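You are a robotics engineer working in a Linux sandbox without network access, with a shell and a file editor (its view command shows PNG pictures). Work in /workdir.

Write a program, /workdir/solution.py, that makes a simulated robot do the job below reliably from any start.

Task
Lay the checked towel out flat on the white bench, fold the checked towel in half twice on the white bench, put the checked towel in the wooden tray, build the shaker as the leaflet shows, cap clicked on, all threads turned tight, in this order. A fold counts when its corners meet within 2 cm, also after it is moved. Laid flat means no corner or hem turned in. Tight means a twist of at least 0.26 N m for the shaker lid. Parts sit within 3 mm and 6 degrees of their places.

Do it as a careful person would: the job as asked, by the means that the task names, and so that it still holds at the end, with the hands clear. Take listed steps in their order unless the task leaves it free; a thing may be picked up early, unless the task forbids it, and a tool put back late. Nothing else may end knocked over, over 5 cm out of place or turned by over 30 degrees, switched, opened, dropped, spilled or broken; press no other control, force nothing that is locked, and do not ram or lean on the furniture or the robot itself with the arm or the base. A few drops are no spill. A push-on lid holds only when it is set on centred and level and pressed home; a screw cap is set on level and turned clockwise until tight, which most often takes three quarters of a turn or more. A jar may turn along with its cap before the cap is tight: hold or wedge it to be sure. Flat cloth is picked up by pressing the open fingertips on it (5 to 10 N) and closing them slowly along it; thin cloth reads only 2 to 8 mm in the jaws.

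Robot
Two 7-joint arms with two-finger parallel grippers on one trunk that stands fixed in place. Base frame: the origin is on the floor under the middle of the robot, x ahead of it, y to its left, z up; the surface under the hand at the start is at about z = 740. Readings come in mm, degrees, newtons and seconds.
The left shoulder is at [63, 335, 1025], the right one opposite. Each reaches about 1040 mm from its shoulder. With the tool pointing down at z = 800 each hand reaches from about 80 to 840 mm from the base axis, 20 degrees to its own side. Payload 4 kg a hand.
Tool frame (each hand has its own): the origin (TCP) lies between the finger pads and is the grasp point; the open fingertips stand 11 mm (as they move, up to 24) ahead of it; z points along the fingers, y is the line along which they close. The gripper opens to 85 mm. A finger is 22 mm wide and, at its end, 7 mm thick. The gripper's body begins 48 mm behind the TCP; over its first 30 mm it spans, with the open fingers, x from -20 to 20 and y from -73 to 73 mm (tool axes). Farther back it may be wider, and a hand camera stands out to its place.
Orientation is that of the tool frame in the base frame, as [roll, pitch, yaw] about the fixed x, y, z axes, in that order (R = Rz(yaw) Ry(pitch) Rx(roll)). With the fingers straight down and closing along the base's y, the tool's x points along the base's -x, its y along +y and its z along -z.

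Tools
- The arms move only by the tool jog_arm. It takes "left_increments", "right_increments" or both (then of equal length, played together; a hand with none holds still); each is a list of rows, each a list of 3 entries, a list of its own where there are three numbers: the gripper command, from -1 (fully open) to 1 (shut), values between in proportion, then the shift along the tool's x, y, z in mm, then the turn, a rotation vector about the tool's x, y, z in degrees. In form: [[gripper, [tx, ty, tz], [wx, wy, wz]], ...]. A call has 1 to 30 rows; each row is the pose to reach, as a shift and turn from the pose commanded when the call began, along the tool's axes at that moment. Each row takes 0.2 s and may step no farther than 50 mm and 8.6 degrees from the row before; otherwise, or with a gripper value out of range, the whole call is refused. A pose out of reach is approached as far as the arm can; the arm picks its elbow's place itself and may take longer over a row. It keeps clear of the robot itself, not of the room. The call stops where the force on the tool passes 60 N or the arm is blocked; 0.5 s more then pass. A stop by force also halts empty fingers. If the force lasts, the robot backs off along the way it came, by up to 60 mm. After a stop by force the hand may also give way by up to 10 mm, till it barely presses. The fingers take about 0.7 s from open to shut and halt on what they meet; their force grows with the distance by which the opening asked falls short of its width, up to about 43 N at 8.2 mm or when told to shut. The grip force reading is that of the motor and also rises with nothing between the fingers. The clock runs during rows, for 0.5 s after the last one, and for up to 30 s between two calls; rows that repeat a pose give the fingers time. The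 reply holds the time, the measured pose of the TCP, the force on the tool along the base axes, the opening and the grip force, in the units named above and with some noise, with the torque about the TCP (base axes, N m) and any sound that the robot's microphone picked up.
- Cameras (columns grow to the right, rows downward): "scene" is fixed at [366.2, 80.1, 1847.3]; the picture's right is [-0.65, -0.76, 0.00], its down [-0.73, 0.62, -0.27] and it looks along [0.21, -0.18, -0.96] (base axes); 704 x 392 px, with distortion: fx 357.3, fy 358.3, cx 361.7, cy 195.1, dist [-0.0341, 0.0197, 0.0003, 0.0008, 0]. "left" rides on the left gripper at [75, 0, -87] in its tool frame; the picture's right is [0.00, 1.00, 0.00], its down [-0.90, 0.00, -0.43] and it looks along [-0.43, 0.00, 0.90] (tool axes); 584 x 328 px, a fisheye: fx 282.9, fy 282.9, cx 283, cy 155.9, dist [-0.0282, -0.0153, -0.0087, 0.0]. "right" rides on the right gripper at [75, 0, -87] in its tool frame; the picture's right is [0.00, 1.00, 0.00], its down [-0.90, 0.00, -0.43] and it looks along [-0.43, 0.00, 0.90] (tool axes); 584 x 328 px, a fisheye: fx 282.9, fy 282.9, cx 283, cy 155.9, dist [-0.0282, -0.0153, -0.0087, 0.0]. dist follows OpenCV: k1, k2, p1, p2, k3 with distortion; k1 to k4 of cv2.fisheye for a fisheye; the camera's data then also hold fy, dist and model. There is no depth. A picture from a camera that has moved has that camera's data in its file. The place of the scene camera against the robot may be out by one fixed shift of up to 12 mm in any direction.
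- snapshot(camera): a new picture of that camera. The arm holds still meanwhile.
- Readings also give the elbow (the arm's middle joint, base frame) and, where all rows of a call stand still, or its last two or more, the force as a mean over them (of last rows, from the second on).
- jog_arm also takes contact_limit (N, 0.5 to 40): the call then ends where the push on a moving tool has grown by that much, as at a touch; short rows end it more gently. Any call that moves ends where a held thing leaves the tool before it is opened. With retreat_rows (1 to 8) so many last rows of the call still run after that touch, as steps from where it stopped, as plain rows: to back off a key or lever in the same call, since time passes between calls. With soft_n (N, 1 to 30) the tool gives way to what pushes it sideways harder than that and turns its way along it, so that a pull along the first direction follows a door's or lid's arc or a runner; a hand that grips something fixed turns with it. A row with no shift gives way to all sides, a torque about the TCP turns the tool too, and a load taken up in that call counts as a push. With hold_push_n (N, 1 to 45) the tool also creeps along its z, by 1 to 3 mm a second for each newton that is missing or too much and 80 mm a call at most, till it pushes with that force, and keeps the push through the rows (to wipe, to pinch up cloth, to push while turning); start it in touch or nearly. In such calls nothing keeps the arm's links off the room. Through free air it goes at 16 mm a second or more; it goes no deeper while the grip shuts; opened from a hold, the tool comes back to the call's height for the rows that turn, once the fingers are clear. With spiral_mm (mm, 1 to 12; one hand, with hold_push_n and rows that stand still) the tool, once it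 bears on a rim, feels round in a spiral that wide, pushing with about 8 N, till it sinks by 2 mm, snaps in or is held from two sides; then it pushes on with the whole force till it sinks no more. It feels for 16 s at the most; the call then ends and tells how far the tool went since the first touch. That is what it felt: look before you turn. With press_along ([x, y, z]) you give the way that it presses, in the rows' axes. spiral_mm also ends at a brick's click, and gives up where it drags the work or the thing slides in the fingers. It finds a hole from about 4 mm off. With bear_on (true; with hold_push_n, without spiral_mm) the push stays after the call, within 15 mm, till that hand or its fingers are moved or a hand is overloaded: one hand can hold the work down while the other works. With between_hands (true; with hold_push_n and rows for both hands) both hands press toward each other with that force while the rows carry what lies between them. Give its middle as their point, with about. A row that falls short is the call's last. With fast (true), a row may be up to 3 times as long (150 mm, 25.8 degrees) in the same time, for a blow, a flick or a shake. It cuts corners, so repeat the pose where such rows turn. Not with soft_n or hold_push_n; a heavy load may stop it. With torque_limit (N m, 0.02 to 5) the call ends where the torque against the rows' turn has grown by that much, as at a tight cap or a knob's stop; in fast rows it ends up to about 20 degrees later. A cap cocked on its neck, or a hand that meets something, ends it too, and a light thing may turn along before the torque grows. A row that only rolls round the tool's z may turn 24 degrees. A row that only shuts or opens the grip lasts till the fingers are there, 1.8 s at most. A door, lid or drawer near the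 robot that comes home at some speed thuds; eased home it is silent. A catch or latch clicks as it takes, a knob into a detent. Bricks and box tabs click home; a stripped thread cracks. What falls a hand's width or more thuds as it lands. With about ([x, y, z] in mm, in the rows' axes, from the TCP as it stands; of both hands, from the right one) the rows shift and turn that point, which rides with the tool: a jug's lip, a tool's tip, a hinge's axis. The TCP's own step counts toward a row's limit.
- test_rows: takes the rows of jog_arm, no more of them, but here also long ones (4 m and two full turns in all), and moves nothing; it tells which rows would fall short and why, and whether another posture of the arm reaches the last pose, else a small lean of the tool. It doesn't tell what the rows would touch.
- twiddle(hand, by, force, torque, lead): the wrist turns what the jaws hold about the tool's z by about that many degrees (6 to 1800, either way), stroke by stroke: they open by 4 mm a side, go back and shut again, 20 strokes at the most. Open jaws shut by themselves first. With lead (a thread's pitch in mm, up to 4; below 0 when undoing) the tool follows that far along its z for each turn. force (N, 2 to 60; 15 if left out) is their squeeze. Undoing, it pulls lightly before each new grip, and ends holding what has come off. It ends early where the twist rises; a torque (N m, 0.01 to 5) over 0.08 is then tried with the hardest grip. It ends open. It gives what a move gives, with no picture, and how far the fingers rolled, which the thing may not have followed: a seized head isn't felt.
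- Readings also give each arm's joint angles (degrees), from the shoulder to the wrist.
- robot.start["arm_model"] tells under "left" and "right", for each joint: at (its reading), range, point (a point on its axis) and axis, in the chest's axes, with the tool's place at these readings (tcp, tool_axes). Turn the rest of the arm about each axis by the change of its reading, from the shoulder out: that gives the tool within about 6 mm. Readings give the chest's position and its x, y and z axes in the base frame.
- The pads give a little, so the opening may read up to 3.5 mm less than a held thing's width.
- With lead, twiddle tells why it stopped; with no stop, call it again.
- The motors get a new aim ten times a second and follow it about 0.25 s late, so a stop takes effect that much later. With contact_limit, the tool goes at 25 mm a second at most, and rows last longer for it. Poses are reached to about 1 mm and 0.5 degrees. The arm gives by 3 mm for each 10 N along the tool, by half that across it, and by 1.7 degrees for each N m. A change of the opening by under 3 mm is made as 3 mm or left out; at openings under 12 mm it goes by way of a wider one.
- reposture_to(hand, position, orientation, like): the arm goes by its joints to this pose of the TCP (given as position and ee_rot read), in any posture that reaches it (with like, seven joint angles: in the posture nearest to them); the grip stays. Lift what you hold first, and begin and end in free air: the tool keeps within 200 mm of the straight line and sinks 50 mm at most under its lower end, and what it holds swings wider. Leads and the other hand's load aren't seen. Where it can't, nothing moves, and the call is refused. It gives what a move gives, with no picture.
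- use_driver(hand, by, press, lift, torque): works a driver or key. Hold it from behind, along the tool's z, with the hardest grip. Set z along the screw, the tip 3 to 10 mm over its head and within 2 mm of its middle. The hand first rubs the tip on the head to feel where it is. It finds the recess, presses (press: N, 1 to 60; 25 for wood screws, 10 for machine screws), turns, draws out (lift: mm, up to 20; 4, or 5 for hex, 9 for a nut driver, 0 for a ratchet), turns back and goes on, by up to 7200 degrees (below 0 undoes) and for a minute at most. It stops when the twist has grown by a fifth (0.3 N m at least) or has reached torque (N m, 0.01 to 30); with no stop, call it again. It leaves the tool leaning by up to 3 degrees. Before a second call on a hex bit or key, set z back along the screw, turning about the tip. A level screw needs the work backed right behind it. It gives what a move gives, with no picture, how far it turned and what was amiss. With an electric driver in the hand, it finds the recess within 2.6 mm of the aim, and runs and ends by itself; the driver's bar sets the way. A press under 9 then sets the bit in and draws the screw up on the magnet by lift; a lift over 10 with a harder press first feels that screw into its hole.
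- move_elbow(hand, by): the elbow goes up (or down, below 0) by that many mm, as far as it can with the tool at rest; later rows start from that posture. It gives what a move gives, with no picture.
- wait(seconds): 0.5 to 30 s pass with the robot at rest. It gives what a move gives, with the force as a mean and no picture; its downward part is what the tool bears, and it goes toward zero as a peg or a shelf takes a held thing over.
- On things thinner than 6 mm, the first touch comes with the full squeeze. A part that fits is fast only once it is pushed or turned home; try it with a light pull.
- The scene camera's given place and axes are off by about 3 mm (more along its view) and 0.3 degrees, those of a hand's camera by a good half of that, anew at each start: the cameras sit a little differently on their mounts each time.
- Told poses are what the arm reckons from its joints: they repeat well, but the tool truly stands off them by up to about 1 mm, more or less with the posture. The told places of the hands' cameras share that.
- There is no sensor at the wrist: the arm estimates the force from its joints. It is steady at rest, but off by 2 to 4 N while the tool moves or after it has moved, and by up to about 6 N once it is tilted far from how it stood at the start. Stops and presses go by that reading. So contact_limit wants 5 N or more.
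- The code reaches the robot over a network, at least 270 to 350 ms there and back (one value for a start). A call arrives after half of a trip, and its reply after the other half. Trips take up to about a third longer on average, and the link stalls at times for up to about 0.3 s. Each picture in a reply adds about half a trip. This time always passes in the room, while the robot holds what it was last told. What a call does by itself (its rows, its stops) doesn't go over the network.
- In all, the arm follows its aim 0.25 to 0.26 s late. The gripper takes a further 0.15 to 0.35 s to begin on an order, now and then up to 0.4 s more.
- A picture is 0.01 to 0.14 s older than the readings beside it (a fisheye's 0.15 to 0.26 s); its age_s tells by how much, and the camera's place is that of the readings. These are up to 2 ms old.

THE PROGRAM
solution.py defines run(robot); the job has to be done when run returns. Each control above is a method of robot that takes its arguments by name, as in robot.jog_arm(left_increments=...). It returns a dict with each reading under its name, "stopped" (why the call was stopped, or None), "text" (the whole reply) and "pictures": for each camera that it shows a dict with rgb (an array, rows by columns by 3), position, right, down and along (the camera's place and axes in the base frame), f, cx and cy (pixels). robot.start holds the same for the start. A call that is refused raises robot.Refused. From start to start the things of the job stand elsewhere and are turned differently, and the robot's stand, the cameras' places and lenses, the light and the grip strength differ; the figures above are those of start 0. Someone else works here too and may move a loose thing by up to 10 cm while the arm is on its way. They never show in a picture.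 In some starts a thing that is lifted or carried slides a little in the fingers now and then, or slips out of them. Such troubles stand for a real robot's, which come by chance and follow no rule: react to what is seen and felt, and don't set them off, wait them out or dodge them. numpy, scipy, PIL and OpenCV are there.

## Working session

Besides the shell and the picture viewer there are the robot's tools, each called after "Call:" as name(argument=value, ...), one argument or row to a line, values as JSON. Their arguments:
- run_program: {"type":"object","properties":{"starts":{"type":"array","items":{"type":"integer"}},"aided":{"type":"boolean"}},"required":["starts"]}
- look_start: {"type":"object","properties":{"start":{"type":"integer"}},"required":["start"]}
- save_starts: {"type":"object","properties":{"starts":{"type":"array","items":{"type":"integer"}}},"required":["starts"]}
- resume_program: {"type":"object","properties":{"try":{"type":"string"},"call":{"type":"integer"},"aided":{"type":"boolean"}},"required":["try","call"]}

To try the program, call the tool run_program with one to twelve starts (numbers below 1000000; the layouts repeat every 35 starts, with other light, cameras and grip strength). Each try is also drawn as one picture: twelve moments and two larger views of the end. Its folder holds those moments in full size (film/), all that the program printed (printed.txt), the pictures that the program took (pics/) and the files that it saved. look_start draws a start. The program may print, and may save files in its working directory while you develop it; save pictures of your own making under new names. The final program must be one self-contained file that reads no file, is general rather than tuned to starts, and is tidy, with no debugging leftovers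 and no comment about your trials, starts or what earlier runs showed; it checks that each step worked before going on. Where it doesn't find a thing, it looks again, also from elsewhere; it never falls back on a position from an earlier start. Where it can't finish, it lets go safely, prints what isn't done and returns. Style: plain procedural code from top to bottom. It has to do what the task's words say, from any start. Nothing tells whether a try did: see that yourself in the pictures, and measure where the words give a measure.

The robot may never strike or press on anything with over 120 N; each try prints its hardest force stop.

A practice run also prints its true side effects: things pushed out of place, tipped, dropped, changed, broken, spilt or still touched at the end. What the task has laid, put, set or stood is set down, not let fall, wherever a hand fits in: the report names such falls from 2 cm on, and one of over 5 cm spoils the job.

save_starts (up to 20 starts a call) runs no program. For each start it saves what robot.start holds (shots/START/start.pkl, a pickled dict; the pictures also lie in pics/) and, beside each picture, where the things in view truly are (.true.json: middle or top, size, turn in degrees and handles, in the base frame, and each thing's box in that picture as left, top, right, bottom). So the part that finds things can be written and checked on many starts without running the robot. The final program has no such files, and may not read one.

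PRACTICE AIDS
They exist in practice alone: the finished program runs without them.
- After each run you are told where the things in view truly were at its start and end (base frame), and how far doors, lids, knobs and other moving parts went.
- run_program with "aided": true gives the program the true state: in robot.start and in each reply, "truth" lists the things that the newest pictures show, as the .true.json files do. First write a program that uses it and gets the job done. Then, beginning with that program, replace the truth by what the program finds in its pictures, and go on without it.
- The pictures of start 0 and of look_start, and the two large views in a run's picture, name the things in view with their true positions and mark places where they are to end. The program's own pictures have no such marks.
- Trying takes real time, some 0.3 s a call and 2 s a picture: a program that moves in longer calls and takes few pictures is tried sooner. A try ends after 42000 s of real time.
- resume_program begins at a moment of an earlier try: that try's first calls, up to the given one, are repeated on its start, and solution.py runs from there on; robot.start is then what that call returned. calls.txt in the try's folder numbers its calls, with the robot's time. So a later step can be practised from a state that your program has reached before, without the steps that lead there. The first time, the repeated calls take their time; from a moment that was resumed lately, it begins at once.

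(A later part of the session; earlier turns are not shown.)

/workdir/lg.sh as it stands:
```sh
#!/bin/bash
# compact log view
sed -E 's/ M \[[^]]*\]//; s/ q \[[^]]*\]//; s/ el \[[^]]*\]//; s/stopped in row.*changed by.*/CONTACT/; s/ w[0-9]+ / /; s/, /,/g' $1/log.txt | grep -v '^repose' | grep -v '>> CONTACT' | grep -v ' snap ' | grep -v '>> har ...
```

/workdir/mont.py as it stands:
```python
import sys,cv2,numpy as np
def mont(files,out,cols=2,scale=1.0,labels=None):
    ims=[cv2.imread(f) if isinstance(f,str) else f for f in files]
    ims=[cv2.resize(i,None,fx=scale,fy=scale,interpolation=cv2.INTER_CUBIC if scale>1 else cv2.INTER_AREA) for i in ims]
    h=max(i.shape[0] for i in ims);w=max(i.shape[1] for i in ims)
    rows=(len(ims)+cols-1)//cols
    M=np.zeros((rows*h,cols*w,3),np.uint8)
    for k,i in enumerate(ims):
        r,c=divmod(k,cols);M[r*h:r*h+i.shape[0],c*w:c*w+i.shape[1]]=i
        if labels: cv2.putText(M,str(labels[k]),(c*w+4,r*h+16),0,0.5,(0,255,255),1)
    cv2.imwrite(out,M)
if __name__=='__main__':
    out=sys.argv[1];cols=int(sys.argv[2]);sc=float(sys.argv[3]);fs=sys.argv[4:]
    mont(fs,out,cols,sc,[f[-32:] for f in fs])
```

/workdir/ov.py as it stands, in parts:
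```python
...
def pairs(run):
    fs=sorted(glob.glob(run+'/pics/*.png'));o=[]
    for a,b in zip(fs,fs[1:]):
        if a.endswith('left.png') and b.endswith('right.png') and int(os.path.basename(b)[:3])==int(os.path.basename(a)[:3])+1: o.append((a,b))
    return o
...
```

Call:
resume_program(
  try="runs/014_start20",
  call=46,
  aided=true,
)

```text
start 20: the program ran to its end; ended at 210 s after 42 calls; force stops 1, the hardest at 60 N; side effects: none; picture: runs/016_start20/film.png
truly, at the start (base frame, mm): checked towel middle [454.0, -170.0, 743.0], its own corners [[247.0, -7.0, 744.0], [486.0, -179.0, 743.0], [623.0, -348.0, 741.0], [388.0, -153.0, 742.0]], 57% lying open; white bench top [580.0, 160.0, 740.0], turned -90.0 degrees; linen tray top [465.0, 153.0, 746.0], turned -93.0 degrees; shaker bottle middle [637.0, -453.0, 815.0], turned 126.0 degrees; wire mixing ball middle [359.0, -403.0, 767.0], turned -75.0 degrees; strainer middle [398.0, -375.0, 767.0], turned -94.0 degrees; carry ring middle [390.0, -458.0, 752.0], turned -94.0 degrees; shaker lid middle [245.0, -492.0, 763.0], turned 131.0 degrees; spout cap middle [268.0, -394.0, 758.0], turned 14.0 degrees; grey draining board middle [395.0, -416.0, 746.0], turned -94.0 degrees; wooden tray middle [465.0, 153.0, 752.0], turned -93.0 degrees; shaker leaflet middle [762.0, -171.0, 873.0], turned -93.0 degrees
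truly, at the end (base frame, mm): checked towel middle [440.0, 196.0, 766.0], its own corners [[355.0, 239.0, 773.0], [349.0, 263.0, 764.0], [343.0, 220.0, 747.0], [372.0, 261.0, 776.0]], 18% lying open; white bench top [580.0, 160.0, 740.0], turned -90.0 degrees; linen tray top [465.0, 153.0, 746.0], turned -93.0 degrees; shaker bottle middle [637.0, -453.0, 815.0], turned 126.0 degrees; wire mixing ball middle [359.0, -403.0, 767.0], turned -75.0 degrees; strainer middle [398.0, -375.0, 767.0], turned -94.0 degrees; carry ring middle [390.0, -458.0, 752.0], turned -94.0 degrees; shaker lid middle [245.0, -492.0, 763.0], turned 131.0 degrees; spout cap middle [268.0, -394.0, 758.0], turned 14.0 degrees; wooden tray middle [465.0, 153.0, 752.0], turned -93.0 degrees; pink t-shirt middle [421.0, 433.0, 773.0], its own corners (two of the hem, then the upper outer ends) [[416.0, 435.0, 768.0], [420.0, 407.0, 741.0], [439.0, 482.0, 741.0], [465.0, 334.0, 741.0]], the middle of its top edge [493.0, 423.0, 742.0], 18% lying open; grey draining board middle [395.0, -416.0, 746.0], turned -94.0 degrees; shaker leaflet middle [762.0, -171.0, 873.0], turned -93.0 degrees
```

Call:
resume_program(
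  try="runs/014_start0",
  call=32,
  aided=true,
)

```text
start 0: the program ran to its end; ended at 152 s after 30 calls; force stops 0; side effects: checked towel is still touched; picture: runs/017_start0/film.png
truly, at the start (base frame, mm): checked towel middle [554.0, -120.0, 743.0], its own corners [[347.0, 43.0, 744.0], [586.0, -129.0, 743.0], [723.0, -298.0, 741.0], [488.0, -103.0, 742.0]], 57% lying open; white bench top [680.0, 210.0, 740.0], turned -90.0 degrees; linen tray top [576.0, 215.0, 746.0], turned -75.0 degrees; shaker bottle middle [656.0, -438.0, 823.0], turned -16.0 degrees; wire mixing ball middle [441.0, -326.0, 768.0], turned -88.0 degrees; strainer middle [531.0, -323.0, 767.0], turned -88.0 degrees; carry ring middle [533.0, -407.0, 752.0], turned -88.0 degrees; shaker lid middle [409.0, -460.0, 764.0], turned -154.0 degrees; spout cap middle [663.0, -356.0, 758.0], turned 114.0 degrees; grey draining board middle [533.0, -365.0, 746.0], turned -88.0 degrees; wooden tray middle [576.0, 215.0, 752.0], turned -75.0 degrees
truly, at the end (base frame, mm): checked towel middle [480.0, 14.0, 859.0], its own corners [[522.0, 20.0, 748.0], [434.0, -53.0, 751.0], [468.0, -5.0, 742.0], [492.0, 74.0, 860.0]], 15% lying open; white bench top [680.0, 210.0, 740.0], turned -90.0 degrees; linen tray top [576.0, 215.0, 746.0], turned -75.0 degrees; shaker bottle middle [656.0, -438.0, 823.0], turned -16.0 degrees; wire mixing ball middle [441.0, -326.0, 768.0], turned -88.0 degrees; strainer middle [531.0, -323.0, 767.0], turned -88.0 degrees; carry ring middle [533.0, -407.0, 752.0], turned -88.0 degrees; shaker lid middle [409.0, -460.0, 764.0], turned -154.0 degrees; spout cap middle [663.0, -356.0, 758.0], turned 114.0 degrees; wooden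 tray middle [576.0, 215.0, 752.0], turned -75.0 degrees
EXC RuntimeError: lost
```

```bash
cd /workdir; for r in 016_start20 017_start0; do ls -l --time-style=full-iso runs/$r/log.txt runs/$r/solution.py| cut -c30-; ./lg.sh runs/$r 170 | grep -E "TW|NIP|>>|stopped|force"; tail -1 runs/$r/log.txt | cut -c1-30; done; grep -E "^[0-9]+ t" runs/016_start20/log.txt | tail -1 | cut -c1-30;  ls runs/016_start20/pics | grep png | tr '\n' ' '
```

```text
7 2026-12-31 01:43:24.498005355 +0000 runs/016_start20/log.txt
6 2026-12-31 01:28:37.833967957 +0000 runs/016_start20/solution.py
   TW resumed 2 [[213,20,729],[210,-295,729],[210,-301,733],[212,11,738]] 0.51 760.0
   NIP 46 [('right',1.5,31.5)]
   TW side open 11 [[223,-12,740],[227,-274,741],[229,-276,742],[233,19,741]] 0.44 777.0
   NIP side 3.6
   TW side shut 13 [[227,-13,740],[221,-265,741],[220,-262,742],[238,11,741]] 0.44 778.0
   TW f2 hang 15 [[229,-30,1042],[202,-2,808],[201,-38,803],[237,-7,1041]] 0.14 1068.0
   TW f2 turn 17 [[227,-247,879],[225,-88,742],[200,-126,734],[235,-223,881]] 0.22 904.0
   TW f2 down 20 [[225,-134,748],[228,-71,742],[201,-127,735],[249,-126,744]] 0.21 792.0
   TW f2 left off 22 [[227,-120,748],[228,-71,742],[201,-127,735],[253,-122,744]] 0.21 791.0
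   TW f2 27 [[230,-118,746],[228,-71,742],[202,-127,733],[249,-110,744]] 0.22 794.0
31 t 190.7 l [216.8,-113.2,750.3] [146.6,-0.2,-0.3] F [-2.1,0.1,0.0] gap 83.6 0.1 stopped in row 6 (left hand): the force on the tool passed its limit at 60 N (the readin
   TW side open 32 [[214,-114,745],[229,-69,719],[226,-127,704],[223,-100,749]] 0.2 796.0
   NIP side 7.6
   TW side shut 34 [[208,-125,764],[229,-122,738],[203,-137,733],[212,-112,777]] 0.17 799.0
   TW t up 36 [[303,-144,1042],[332,-134,1019],[296,-148,1012],[307,-140,1059]] 0.11 1078.0
   TW t hang 38 [[564,95,1041],[592,109,1020],[558,97,1011],[569,95,1059]] 0.12 1078.0
   TW t down 40 [[357,218,787],[386,222,761],[353,215,755],[364,225,802]] 0.16 820.0
   >> tray [465.0,153.0,746.0] -93.0
   TW stowed 42 [[355,239,773],[349,263,764],[343,220,747],[372,261,776]] 0.18 807.0
   TW stowed 42 [[355, 239, 77
5 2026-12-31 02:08:58.374070051 +0000 runs/017_start0/log.txt
6 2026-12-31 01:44:38.557200222 +0000 runs/017_start0/solution.py
   TW resumed 2 [[778,50,741],[773,-246,741],[338,-271,741],[336,44,741]] 1.0 755.0
   >> mid [563.66078843  37.40227873] [ 560.73796116 -238.24212171]
   NIP 44 [('left',2.7,7.4),('right',2.3,42.7)]
   TW f1 pinched 8 [[774,49,741],[757,-249,741],[361,-272,741],[361,44,741]] 0.91 760.0
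   TW f1 hang 12 [[326,71,691],[316,-235,697],[316,-252,690],[319,61,691]] 0.08 917.0
   TW f1 17 [[314,72,728],[311,-234,737],[308,-250,740],[313,64,734]] 0.52 760.0
   NIP 46 [('right',1.7,42.9)]
   TW side open 26 [[325,54,740],[328,-220,747],[331,-222,748],[334,74,742]] 0.44 776.0
   NIP side 0.0
   TW side shut 28 [[327,49,740],[328,-220,747],[331,-222,748],[335,77,741]] 0.44 776.0
   TW LOST 30 [[533,29,749],[434,-53,751],[461,-2,742],[492,77,861]] 0.15 1029.0

41 t 209.4 w884 l [370.6, 249.
066_left.png 067_right.png 079_left.png 082_left.png 084_right.png 087_left.png 088_right.png 090_left.png 092_right.png 097_right.png 098_left.png 099_scene.png 103_left.png 106_left.png 108_right.png 110_scene.png 112_left.png 114_left.png 
```

```bash
cd /workdir; cd runs/016_start20/pics && python3 /workdir/mont.py /tmp/m.png 3 0.8 079_left.png 082_left.png 084_right.png 087_left.png 088_right.png 090_left.png 097_right.png 098_left.png 114_left.png; cd ..; sed -n 3,22p log.txt | cut -c1-200
```

```text
repose left [ 20.  10.   0. 133. -32.  44.   3.] 0.0
3 t 132.4 w21 l [260.0, 135.9, 900.3] [160.3, 9.8, 0.8] F [2.2, -0.5, -1.2] M [-0.17, 0.37, 0.01] gap 85.3 0.1 q [21, 10, 2, 133, -33, 44, 4] el [132, 308, 1439] 
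repose right [ 37.  32.   0. 103.  -0.  45. -37.] 0.0
4 t 141.9 w50 r [412.0, -60.5, 850.4] [-179.9, 0.1, 0.0] F [1.5, 0.1, -0.1] M [0.05, 0.14, 0.15] gap 85.3 0.0 q [37, 32, 0, 103, 0, 45, -37] el [240, -200, 1382] 
5 t 143.1 w54 r [413.0, -20.1, 818.6] [-180.0, 0.2, 0.0] F [2.9, 0.5, 0.2] M [0.01, 0.27, 0.05] gap 46.3 0.1 q [41, 38, 0, 100, 0, 43, -41] el [256, -165, 1359] 
6 t 144.9 w65 r [412.8, -20.9, 769.3] [179.7, -0.2, 0.0] F [0.3, 1.2, -0.4] M [-0.29, -0.04, 0.1] gap 46.3 0.1 q [42, 43, 1, 102, 0, 36, -41] el [277, -144, 1334] 
7 t 147.9 w109 r [414.5, -19.6, 767.2] [-179.7, -0.6, -0.1] F [0.9, 1.2, 8.1] M [0.0, 0.01, 0.0] gap 12.5 2.1 q [42, 43, 0, 102, 0, 35, -41] el [278, -144, 1333] 
8 t 150.5 w158 r [413.6, -19.3, 767.0] [-179.9, -0.5, 0.0] F [1.6, 1.3, 6.0] M [0.01, 0.16, 0.08] gap 1.5 31.5 q [42, 43, 1, 102, 0, 35, -41] el [277, -144, 1333] 
   NIP 46 [('right', 1.5, 31.5)]
9 t 152.1 w182 l [224.5, 1.8, 818.1] [161.0, 7.0, 0.9] F [0.4, 2.1, -1.3] M [-0.33, 0.01, 0.13] gap 70.4 0.1 q [39, 27, -13, 132, -47, 16, -6] el [213, 214, 1399] 
10 t 154.8 w221 l [222.6, -24.3, 742.1] [160.0, 6.7, 1.1] F [-2.1, 4.0, 8.0] M [-0.24, 0.02, 0.16] gap 76.4 5.7 q [27, 47, -34, 131, -53, -8, 2] el [335, 195, 1313] 
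   TW side open 11 [[223, -12, 740], [227, -274, 741], [229, -276, 742], [233, 19, 741]] 0.44 777.0
12 t 158.6 w274 l [228.6, -4.4, 766.5] [160.6, 6.0, 0.5] F [1.1, 0.6, 12.9] M [-0.3, 0.19, 0.03] gap 3.6 11.3 q [28, 40, -28, 133, -53, -1, 3] el [299, 208, 1349] 
   NIP side 3.6
   TW side shut 13 [[227, -13, 740], [221, -265, 741], [220, -262, 742], [238, 11, 741]] 0.44 778.0
14 t 163.1 w329 l [228.8, -20.7, 1068.4] [158.4, 1.2, 1.8] F [1.0, 1.5, -1.6] M [-0.42, 0.06, -0.08] gap 3.6 11.4 q [63, -2, 8, 108, -15, 57, -50] el [60, 342, 1445] 
14 t 163.1 w329 r [413.7, -30.6, 1042.3] [179.6, 7.9, -0.2] F [0.9, 0.3, -0.4] M [-0.19, 0.1, -0.04] gap 1.5 31.8 q [36, 27, -1, 73, -4, 87, -37] el [215, -223, 1401] 
   TW f2 hang 15 [[229, -30, 1042], [202, -2, 808], [201, -38, 803], [237, -7, 1041]] 0.14 1068.0
16 t 167.2 w379 l [226.8, -237.2, 904.3] [157.8, 0.6, 1.6] F [0.6, 0.3, -0.6] M [0.11, 0.07, -0.07] gap 3.6 11.3 q [72, 33, 4, 94, -18, 34, -58] el [136, 115, 1379] 
16 t 167.2 w379 r [413.7, -244.5, 874.2] [-179.6, 8.0, -0.2] F [0.0, 1.1, 0.4] M [-0.22, -0.01, 0.15] gap 1.5 31.5 q [13, 26, 2, 109, -4, 53, -9] el [240, -293, 1403] 
```

View /tmp/m.png

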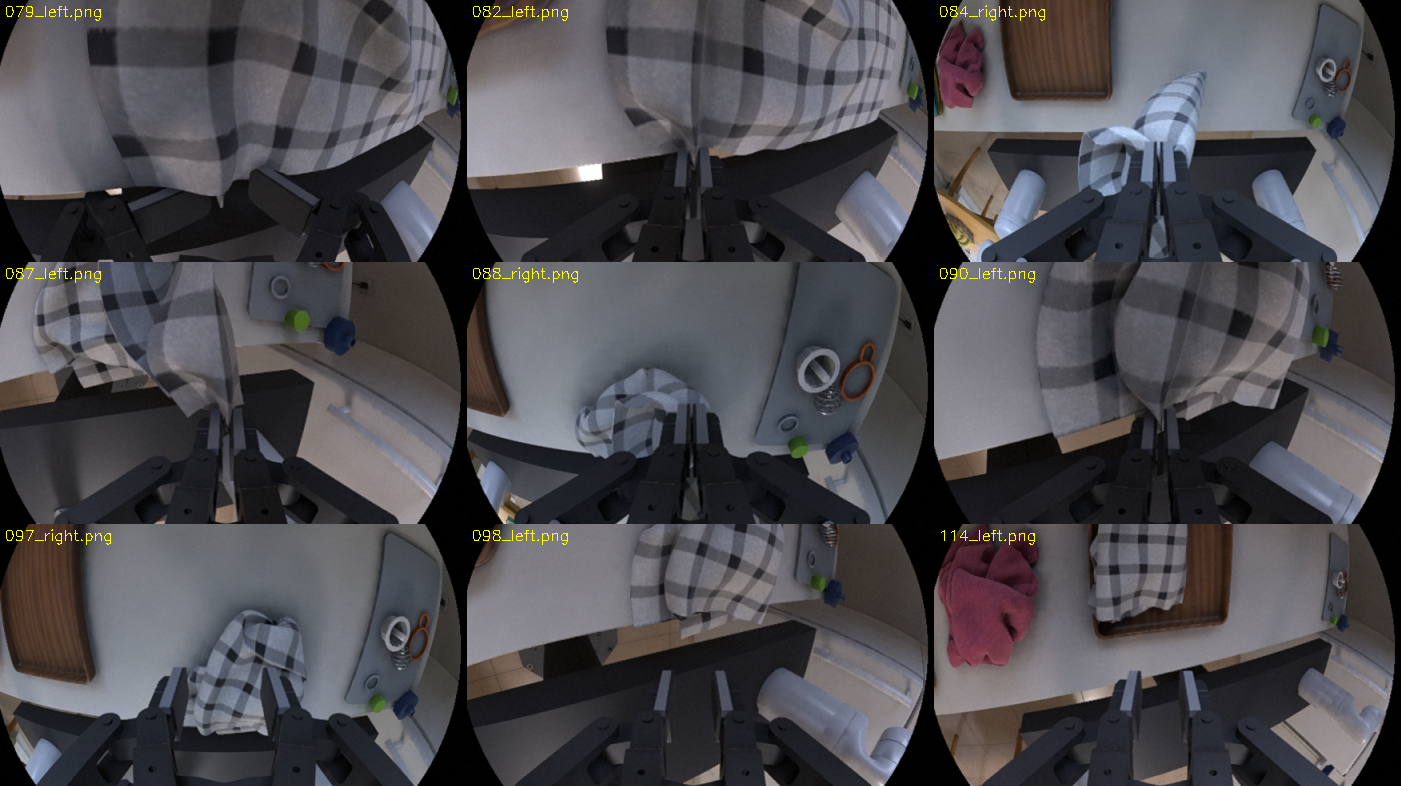

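```bash
cd /workdir
ls runs/013_start0/pics runs/013_start27/pics | grep -E "0[67].*left.png" | tr '\n' ' '
cat > /tmp/r.py <<'E'
import sys;sys.path.insert(0,'/workdir')
from ov import *
ims=[]
for run in ('013_start48','013_start0','013_start27'):
    run='runs/'+run
    fs=sorted(glob.glob(run+'/pics/*left.png'))
    f=[x for x in fs if int(os.path.basename(x)[:3])>int(os.path.basename(pairs(run)[3][1])[:3])][0]
    ims.append(cv2.imread(f))
ims.append(cv2.imread('runs/016_start20/pics/099_scene.png')[:328,60:644])
mont(ims,'/tmp/m.png',2,1.1)
E
python3 /tmp/r.py
```

```text
006_left.png 060_left.png 069_left.png 078_left.png 006_left.png 061_left.png 073_left.png 
```

View /tmp/m.png

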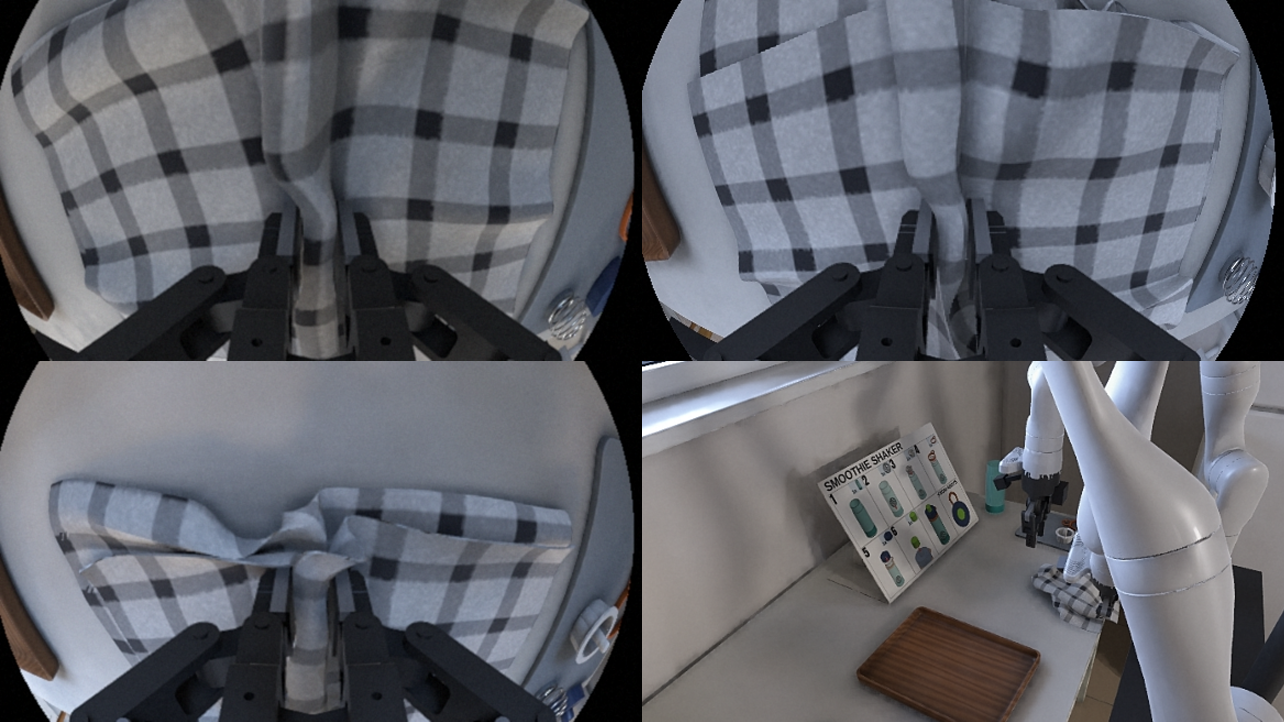

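```bash
cd /workdir; ls; wc -l *.py
```

```text
base.py
cloth.py
lg.sh
lib0.py
mkwhich.py
mont.py
ov.py
pics
runs
see.py
shots
solution.py
start0
t1.py
t10.py
t11.py
t2.py
t3.py
t4.py
t5.py
t6.py
t7.py
t8.py
t9.py
tc.py
vt.py
which.py
  164 base.py
  135 cloth.py
   27 lib0.py
   13 mkwhich.py
   14 mont.py
   32 ov.py
   81 see.py
  608 solution.py
   17 t1.py
  178 t10.py
   78 t11.py
   27 t2.py
   43 t3.py
   33 t4.py
   15 t5.py
   42 t6.py
  159 t7.py
  134 t8.py
  134 t9.py
  128 tc.py
    8 vt.py
   22 which.py
 2092 total
```

```bash
cd /workdir; cat base.py; cat cloth.py
```

```text
import math
import time
import numpy as np
import cv2
from scipy.spatial.transform import Rotation as Rot
from scipy.optimize import least_squares

S = {}
LOG = open("log.txt", "w")
T0 = time.time()


def log(*a):
    print(*a, file=LOG, flush=True)


def rotz(deg):
    return Rot.from_euler("z", deg, degrees=True).as_matrix()


def rotv(v):
    return Rot.from_rotvec(np.asarray(v, float), degrees=True).as_matrix()


def down(yaw):
    return rotz(yaw) @ np.diag([1.0, -1.0, -1.0])


def note(reply, hands=("left", "right")):
    S["last"] = reply
    S["n"] = S.get("n", 0) + 1
    for h in hands:
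        log(S["n"], "t", reply["t"], "w%.0f" % (time.time() - T0), h[0], reply[h + "_position"], reply[h + "_ee_rot"], "F", reply[h + "_force"], "M", reply[h + "_moment"], "gap", reply[h + "_finger_gap"], reply[h + "_finger_force"], "q", [round(v) for v in reply[h + "_joint angles"]], "el", [round(v) for v in reply[h + "_elbow"]], reply["stopped"] or "")
    for line in reply["text"].split("\n"):
        if not line.startswith(("t:", "left_", "right_", "chest", "left joints allow", "right joints allow", "hardest", "stops so far", "stopped")):
            log("    >>", line)
    return reply


def pos(hand):
    return np.array(S["last"][hand + "_position"], float)


def rot(hand):
    return Rot.from_euler("xyz", S["last"][hand + "_ee_rot"], degrees=True).as_matrix()


def gap(hand):
    return S["last"][hand + "_finger_gap"]


def force(hand):
    return np.array(S["last"][hand + "_force"], float)


def joints(hand):
    return np.array(S["last"][hand + "_joint angles"], float)


def grip_for(mm):
    return float(np.clip(1 - 2 * mm / 85.0, -1, 1))


def forward(hand, q):
    m = S["model"][hand]
    r, t = np.eye(3), np.array(S["chest"], float)
    points = []
    for a, p, at, qi in zip(m["axis"], m["point"], m["at"], q):
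        p = np.array(p)
        points.append(r @ p + t)
        ri = rotv(np.array(a) / np.linalg.norm(a) * (qi - at))
        t = t + r @ (p - ri @ p)
        r = r @ ri
    return r @ np.array(m["tcp"]) + t, r @ np.array(m["tool_axes"]).T, points


def posture(hand, p, r, q0=None):
    lim = np.array(S["model"][hand]["range"])
    best = None
    sh = np.array(S["model"][hand]["point"][1])
    az = math.degrees(math.atan2(p[1] - sh[1], p[0] - sh[0]))
    sign = S["model"][hand]["axis"][0][2]
    for q7 in ((0, 110, -110) if q0 is None else (None,)):
        start = np.array([az * sign, 25, 0, 85, 0, 70, q7], float) if q0 is None else np.clip(q0, lim[:, 0] + 4, lim[:, 1] - 4)

        def res(q):
            pp, rr, _ = forward(hand, q)
            return np.r_[pp - p, 5 * Rot.from_matrix(rr @ r.T).as_rotvec(degrees=True), 0.05 * q[2]]
        f = least_squares(res, start, bounds=(lim[:, 0] + 3, lim[:, 1] - 3), max_nfev=40)
        if best is None or f.cost < best.cost - 0.1:
            best = f
        if best.cost < 0.05:
            break
    return best.x, best.cost


def by_joints(hand, q, p=None, r=None):
    if p is None:
        p, r, _ = forward(hand, q)
    return note(S["robot"].reposture_to(hand=hand, position=[float(v) for v in p], orientation=[float(v) for v in Rot.from_matrix(r).as_euler("xyz", degrees=True)], like=[float(v) for v in q]), [hand])


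def repose(hand, p, r):
    p = np.array(p, float)
    q, cost = posture(hand, p, r)
    q0 = joints(hand)
    log("repose", hand, np.round(q), round(cost, 2))
    return by_joints(hand, q, p, r)


def tip_reach(g):
    return math.sqrt(57 ** 2 - (g / 2 - 5.5) ** 2) - 33


def rows_for(hand, path):
    p0, r0 = pos(hand), rot(hand)
    return [[grip_for(g), [float(v) for v in r0.T @ (p - p0)], [float(v) for v in Rot.from_matrix(r0.T @ r).as_rotvec(degrees=True)]] for p, r, g in path]


def play(paths, **kw):
    n = len(next(iter(paths.values())))
    for i in range(0, n, 30):
        note(S["robot"].jog_arm(**{h + "_increments": rows_for(h, pa[i:i + 30]) for h, pa in paths.items()}, **kw), list(paths))
        for h, pa in paths.items():
            S[h] = pa[i:i + 30][-1][2]
        if S["last"]["stopped"]:
            break
    return S["last"]


def line(p0, r0, p, r, g, step=45, n=None):
    w = Rot.from_matrix(r @ r0.T).as_rotvec(degrees=True)
    n = max(n or 1, math.ceil(np.linalg.norm(p - p0) / step), math.ceil(np.linalg.norm(w) / 7.5))
    return [(p0 + (p - p0) * k / n, rotv(w * k / n) @ r0, g) for k in range(1, n + 1)]


def move(hand, p=None, r=None, g=None, step=45, **kw):
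    p0, r0 = pos(hand), rot(hand)
    return play({hand: line(p0, r0, p0 if p is None else np.array(p, float), r0 if r is None else r, S[hand] if g is None else g, step)}, **kw)


def snap(cam):
    S["n"] = S.get("n", 0) + 1
    log(S["n"], "snap", cam)
    return S["robot"].snapshot(camera=cam)["pictures"][cam]


def init(robot):
    S.update(n=0, robot=robot, last=robot.start, model=MODEL0 if "arm_model" not in robot.start else robot.start["arm_model"], chest=robot.start["chest position"])
    for h in ("left", "right"):
        S[h] = gap(h) if gap(h) > 8 else 0


MODEL0 = {'left': {'at': [29.48, 23.98, -8.57, 58.93, 3.53, 97.29, 143.11], 'range': [[-175.0, 175.0], [-126.0, 126.0], [-175.0, 175.0], [2.0, 145.0], [-175.0, 175.0], [-117.0, 117.0], [-175.0, 175.0]], 'point': [[60.0, 330.0, -128.4], [62.6, 334.7, 0.0], [140.2, 298.1, 192.2], [210.8, 251.0, 384.8], [372.3, 121.9, 411.7], [456.3, 58.7, 425.2], [456.3, 58.6, 257.8]], 'axis': [[0.0, 0.0, -1.0], [0.4922, 0.8705, 0.0], [0.3538, -0.2, 0.9137], [0.6052, 0.7938, -0.0605], [0.7934, -0.5952, 0.1273], [0.6, 0.8, 0.0005], [0.0006, 0.0002, -1.0]], 'slides': [False, False, False, False, False, False, False], 'tcp': [456.3, 58.6, 115.7], 'tool_axes': [[-1.0, -0.0004, -0.0006], [-0.0004, 1.0, 0.0002], [0.0006, 0.0002, -1.0]]}, 'right': {'at': [-30.87, 19.78, -52.69, 83.7, 15.72, 84.19, 158.25], 'range': [[-175.0, 175.0], [-126.0, 126.0], [-175.0, 175.0], [2.0, 145.0], [-175.0, 175.0], [-117.0, 117.0], [-175.0, 175.0]], 'point': [[60.0, -330.0, -128.4], [57.2, -334.6, 0.0], [115.1, -376.6, 198.0], [174.1, -407.4, 397.6], [364.6, -324.8, 378.4], [462.4, -285.5, 367.7], [462.5, -285.4, 200.3]], 'axis': [[0.0, 0.0, 1.0], [0.513, 0.8584, 0.0], [-0.2905, 0.1736, -0.941], [-0.3315, 0.9043, 0.2692], [-0.9241, -0.3687, 0.1007], [-0.3706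, 0.9288, -0.0003], [-0.0007, 0.0001, 1.0]], 'slides': [False, False, False, False, False, False, False], 'tcp': [462.6, -285.4, 58.2], 'tool_axes': [[-1.0, -0.0001, -0.0007], [-0.0001, 1.0, -0.0001], [0.0007, -0.0001, -1.0]]}}


def run(robot):
    init(robot)
    try:
        main(robot)
    except Exception:
        import traceback
        log(traceback.format_exc())
        print("EXC", traceback.format_exc().split("\n")[-2][:80])
SHOULDER = {"left": np.array([63.0, 335.0, 1025.0]), "right": np.array([63.0, -335.0, 1025.0])}
UP = np.array([0.0, 0.0, 1.0])


def azimuth(hand, p):
    d = np.asarray(p)[:2] - SHOULDER[hand][:2]
    return math.degrees(math.atan2(d[1], d[0]))


def heading(deg):
    return np.array([math.cos(math.radians(deg)), math.sin(math.radians(deg)), 0.0])


def lean(hand, p, yaw, base=(0, 0, 0)):
    axis = heading(azimuth(hand, p) - 90)
    r0 = rotv(base) @ down(yaw)
    span = lambda t: np.linalg.norm(p - 309.5 * (rotv(axis * t) @ r0)[:, 2] - SHOULDER[hand])
    t = 0.0
    while span(t) > 705 and t < 75:
        t += 0.5
    while span(t) < 310 and t > -45:
        t -= 0.5
    return rotv(axis * t) @ r0


def yaw_of(hand):
    r = rot(hand)
    a = np.cross(r[:, 2], -UP)
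    r = rotv(a / max(np.linalg.norm(a), 1e-9) * math.degrees(math.acos(min(1, -r[2, 2])))) @ r
    return math.degrees(math.atan2(r[1, 0], r[0, 0]))


def tip(hand):
    return pos(hand) + 24 * rot(hand)[:, 2]


def go(hand, p, r, g=None):
    p = np.array(p, float)
    if Rot.from_matrix(r @ rot(hand).T).magnitude() > 0.5:
        repose(hand, p, r)
        if g is not None: S[hand] = g
    else:
        move(hand, p, r, g)


def tidy():
    if joints("right")[1] < 0 or S["last"]["right_elbow"][1] < -450:
        note(S["robot"].move_elbow(hand="right", by=120), ["right"])
    repose("right", [480, -330, 1100], down(120 if joints("right")[6] > 0 else -100))
    repose("left", [430, 230, 1050], down(-120 if joints("left")[6] > 0 else 100))


def tip_pose(hand, t, yaw, g=0, base=(0, 0, 0)):
    r = lean(hand, t + 24 * UP, yaw, base)
    return t - tip_reach(g) * r[:, 2], r


def press(spots, g0, push=7):
    goal = {h: tip_pose(h, np.r_[c, 748.0], yaw, g0) for h, (c, yaw, tilt) in spots.items()}
    for h, (p, r) in goal.items():
        if np.linalg.norm((p - pos(h))[:2]) > 30 or Rot.from_matrix(r @ rot(h).T).magnitude() > 0.2:
            go(h, p + 50 * UP, r, g0)
    n = max(3, max(math.ceil(np.linalg.norm(p - pos(h)) / 18) for h, (p, r) in goal.items()))
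    play({h: line(pos(h), rot(h), p, r, g0, n=n) + [(p, r, g0)] * 2 for h, (p, r) in goal.items()})
    return float(np.clip(push + np.mean([force(h)[2] for h in spots]), 4, 14))


def pinch(spots, g0, push=7, slide=None):
    f = press(spots, g0, push)
    paths = {}
    for h in spots:
        p, r = pos(h), rot(h)
        paths[h] = [(p, r, g0)] * 3
        if slide is not None:
            paths[h] += line(p, r, p + slide, r, g0, step=8)
            p, r = p + slide, r @ rotv([-spots[h][2], 0, 0])
            paths[h] += [(p, r, g0)] * 2
        paths[h] += [(p + r[:, 2] * (tip_reach(g0) - tip_reach(g)), r, g) for g in np.linspace(g0, 13, int((g0 - 13) / 5) + 1)[1:]]
    play(paths, hold_push_n=f)
    play({h: [(pos(h), rot(h), 0)] * 4 for h in spots})
    log("   NIP", g0, [(h, gap(h), S["last"][h + "_finger_force"]) for h in spots])
    return all(gap(h) > 0.5 for h in spots)


def nip(hand, c, yaw, gs, push=7):
    for g0 in gs:
        if pinch({hand: (c, yaw, 0)}, g0, push):
            return
        play({hand: [(pos(hand), rot(hand), g0)] * 2})
    raise RuntimeError("no cloth")


def sweep(curves, n, yaws={}, bases={}):
    paths = {}
    for h, curve in curves.items():
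        t0, y0 = tip(h), yaw_of(h)
        turn = (yaws.get(h, y0) - y0 + 180) % 360 - 180
        fix = Rot.from_matrix(rot(h) @ tip_pose(h, t0, y0)[1].T).as_rotvec(degrees=True)
        paths[h] = []
        for s in np.arange(1, n + 1) / n:
            t = curve(s, t0)
            r = rotv(fix * max(0, 1 - 1.3 * s)) @ tip_pose(h, t, y0 + turn * s, 0, np.array(bases.get(h, (0, 0, 0))) * s)[1]
            paths[h].append((t - 24 * r[:, 2], r, 0))
    play(paths)
    if any(gap(h) < 0.4 for h in curves):
        tw("LOST", "scene")
        raise RuntimeError("lost")


def straight(to):
    return lambda s, t0: t0 + (np.array(to) - t0) * s


def arch(to, height):
    return lambda s, t0: t0 + (np.array(to) - t0) * (1 - math.cos(math.pi * s)) / 2 + UP * height * math.sin(math.pi * s)


def trail(to, power=1.35):
    return lambda s, t0: t0 + (np.array(to) - t0) * np.array([1 - (1 - s) ** power] * 2 + [s])


def let_go(hands, g=30, up=90):
    play({h: [(pos(h), rot(h), g)] * 3 + line(pos(h), rot(h), pos(h) + (UP - rot(h)[:, 2]) * up / 2, rot(h), g, n=5) for h in hands})


def wipe(strokes, push=4):
    goal = {h: tip_pose(h, np.r_[a, 750.0], yaw_of(h), 0) for h, (a, b) in strokes.items()}
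    play({h: line(pos(h), rot(h), p + 30 * UP, r, 0, n=4) + line(p + 30 * UP, r, p, r, 0, n=3) + [(p, r, 0)] for h, (p, r) in goal.items()})
    play({h: [(pos(h), rot(h), 0)] * 2 + line(pos(h), rot(h), pos(h) + np.r_[b - a, 0], rot(h), 0, n=8) for h, (a, b) in strokes.items()}, hold_push_n=push)
    play({h: line(pos(h), rot(h), pos(h) + 80 * UP, rot(h), 0, n=3) for h in strokes})


def both_to(goals, g=None):
    n = max(len(line(pos(h), rot(h), p, r, 0)) for h, (p, r) in goals.items())
    play({h: line(pos(h), rot(h), p, r, S[h] if g is None else g, n=n) for h, (p, r) in goals.items()})
```

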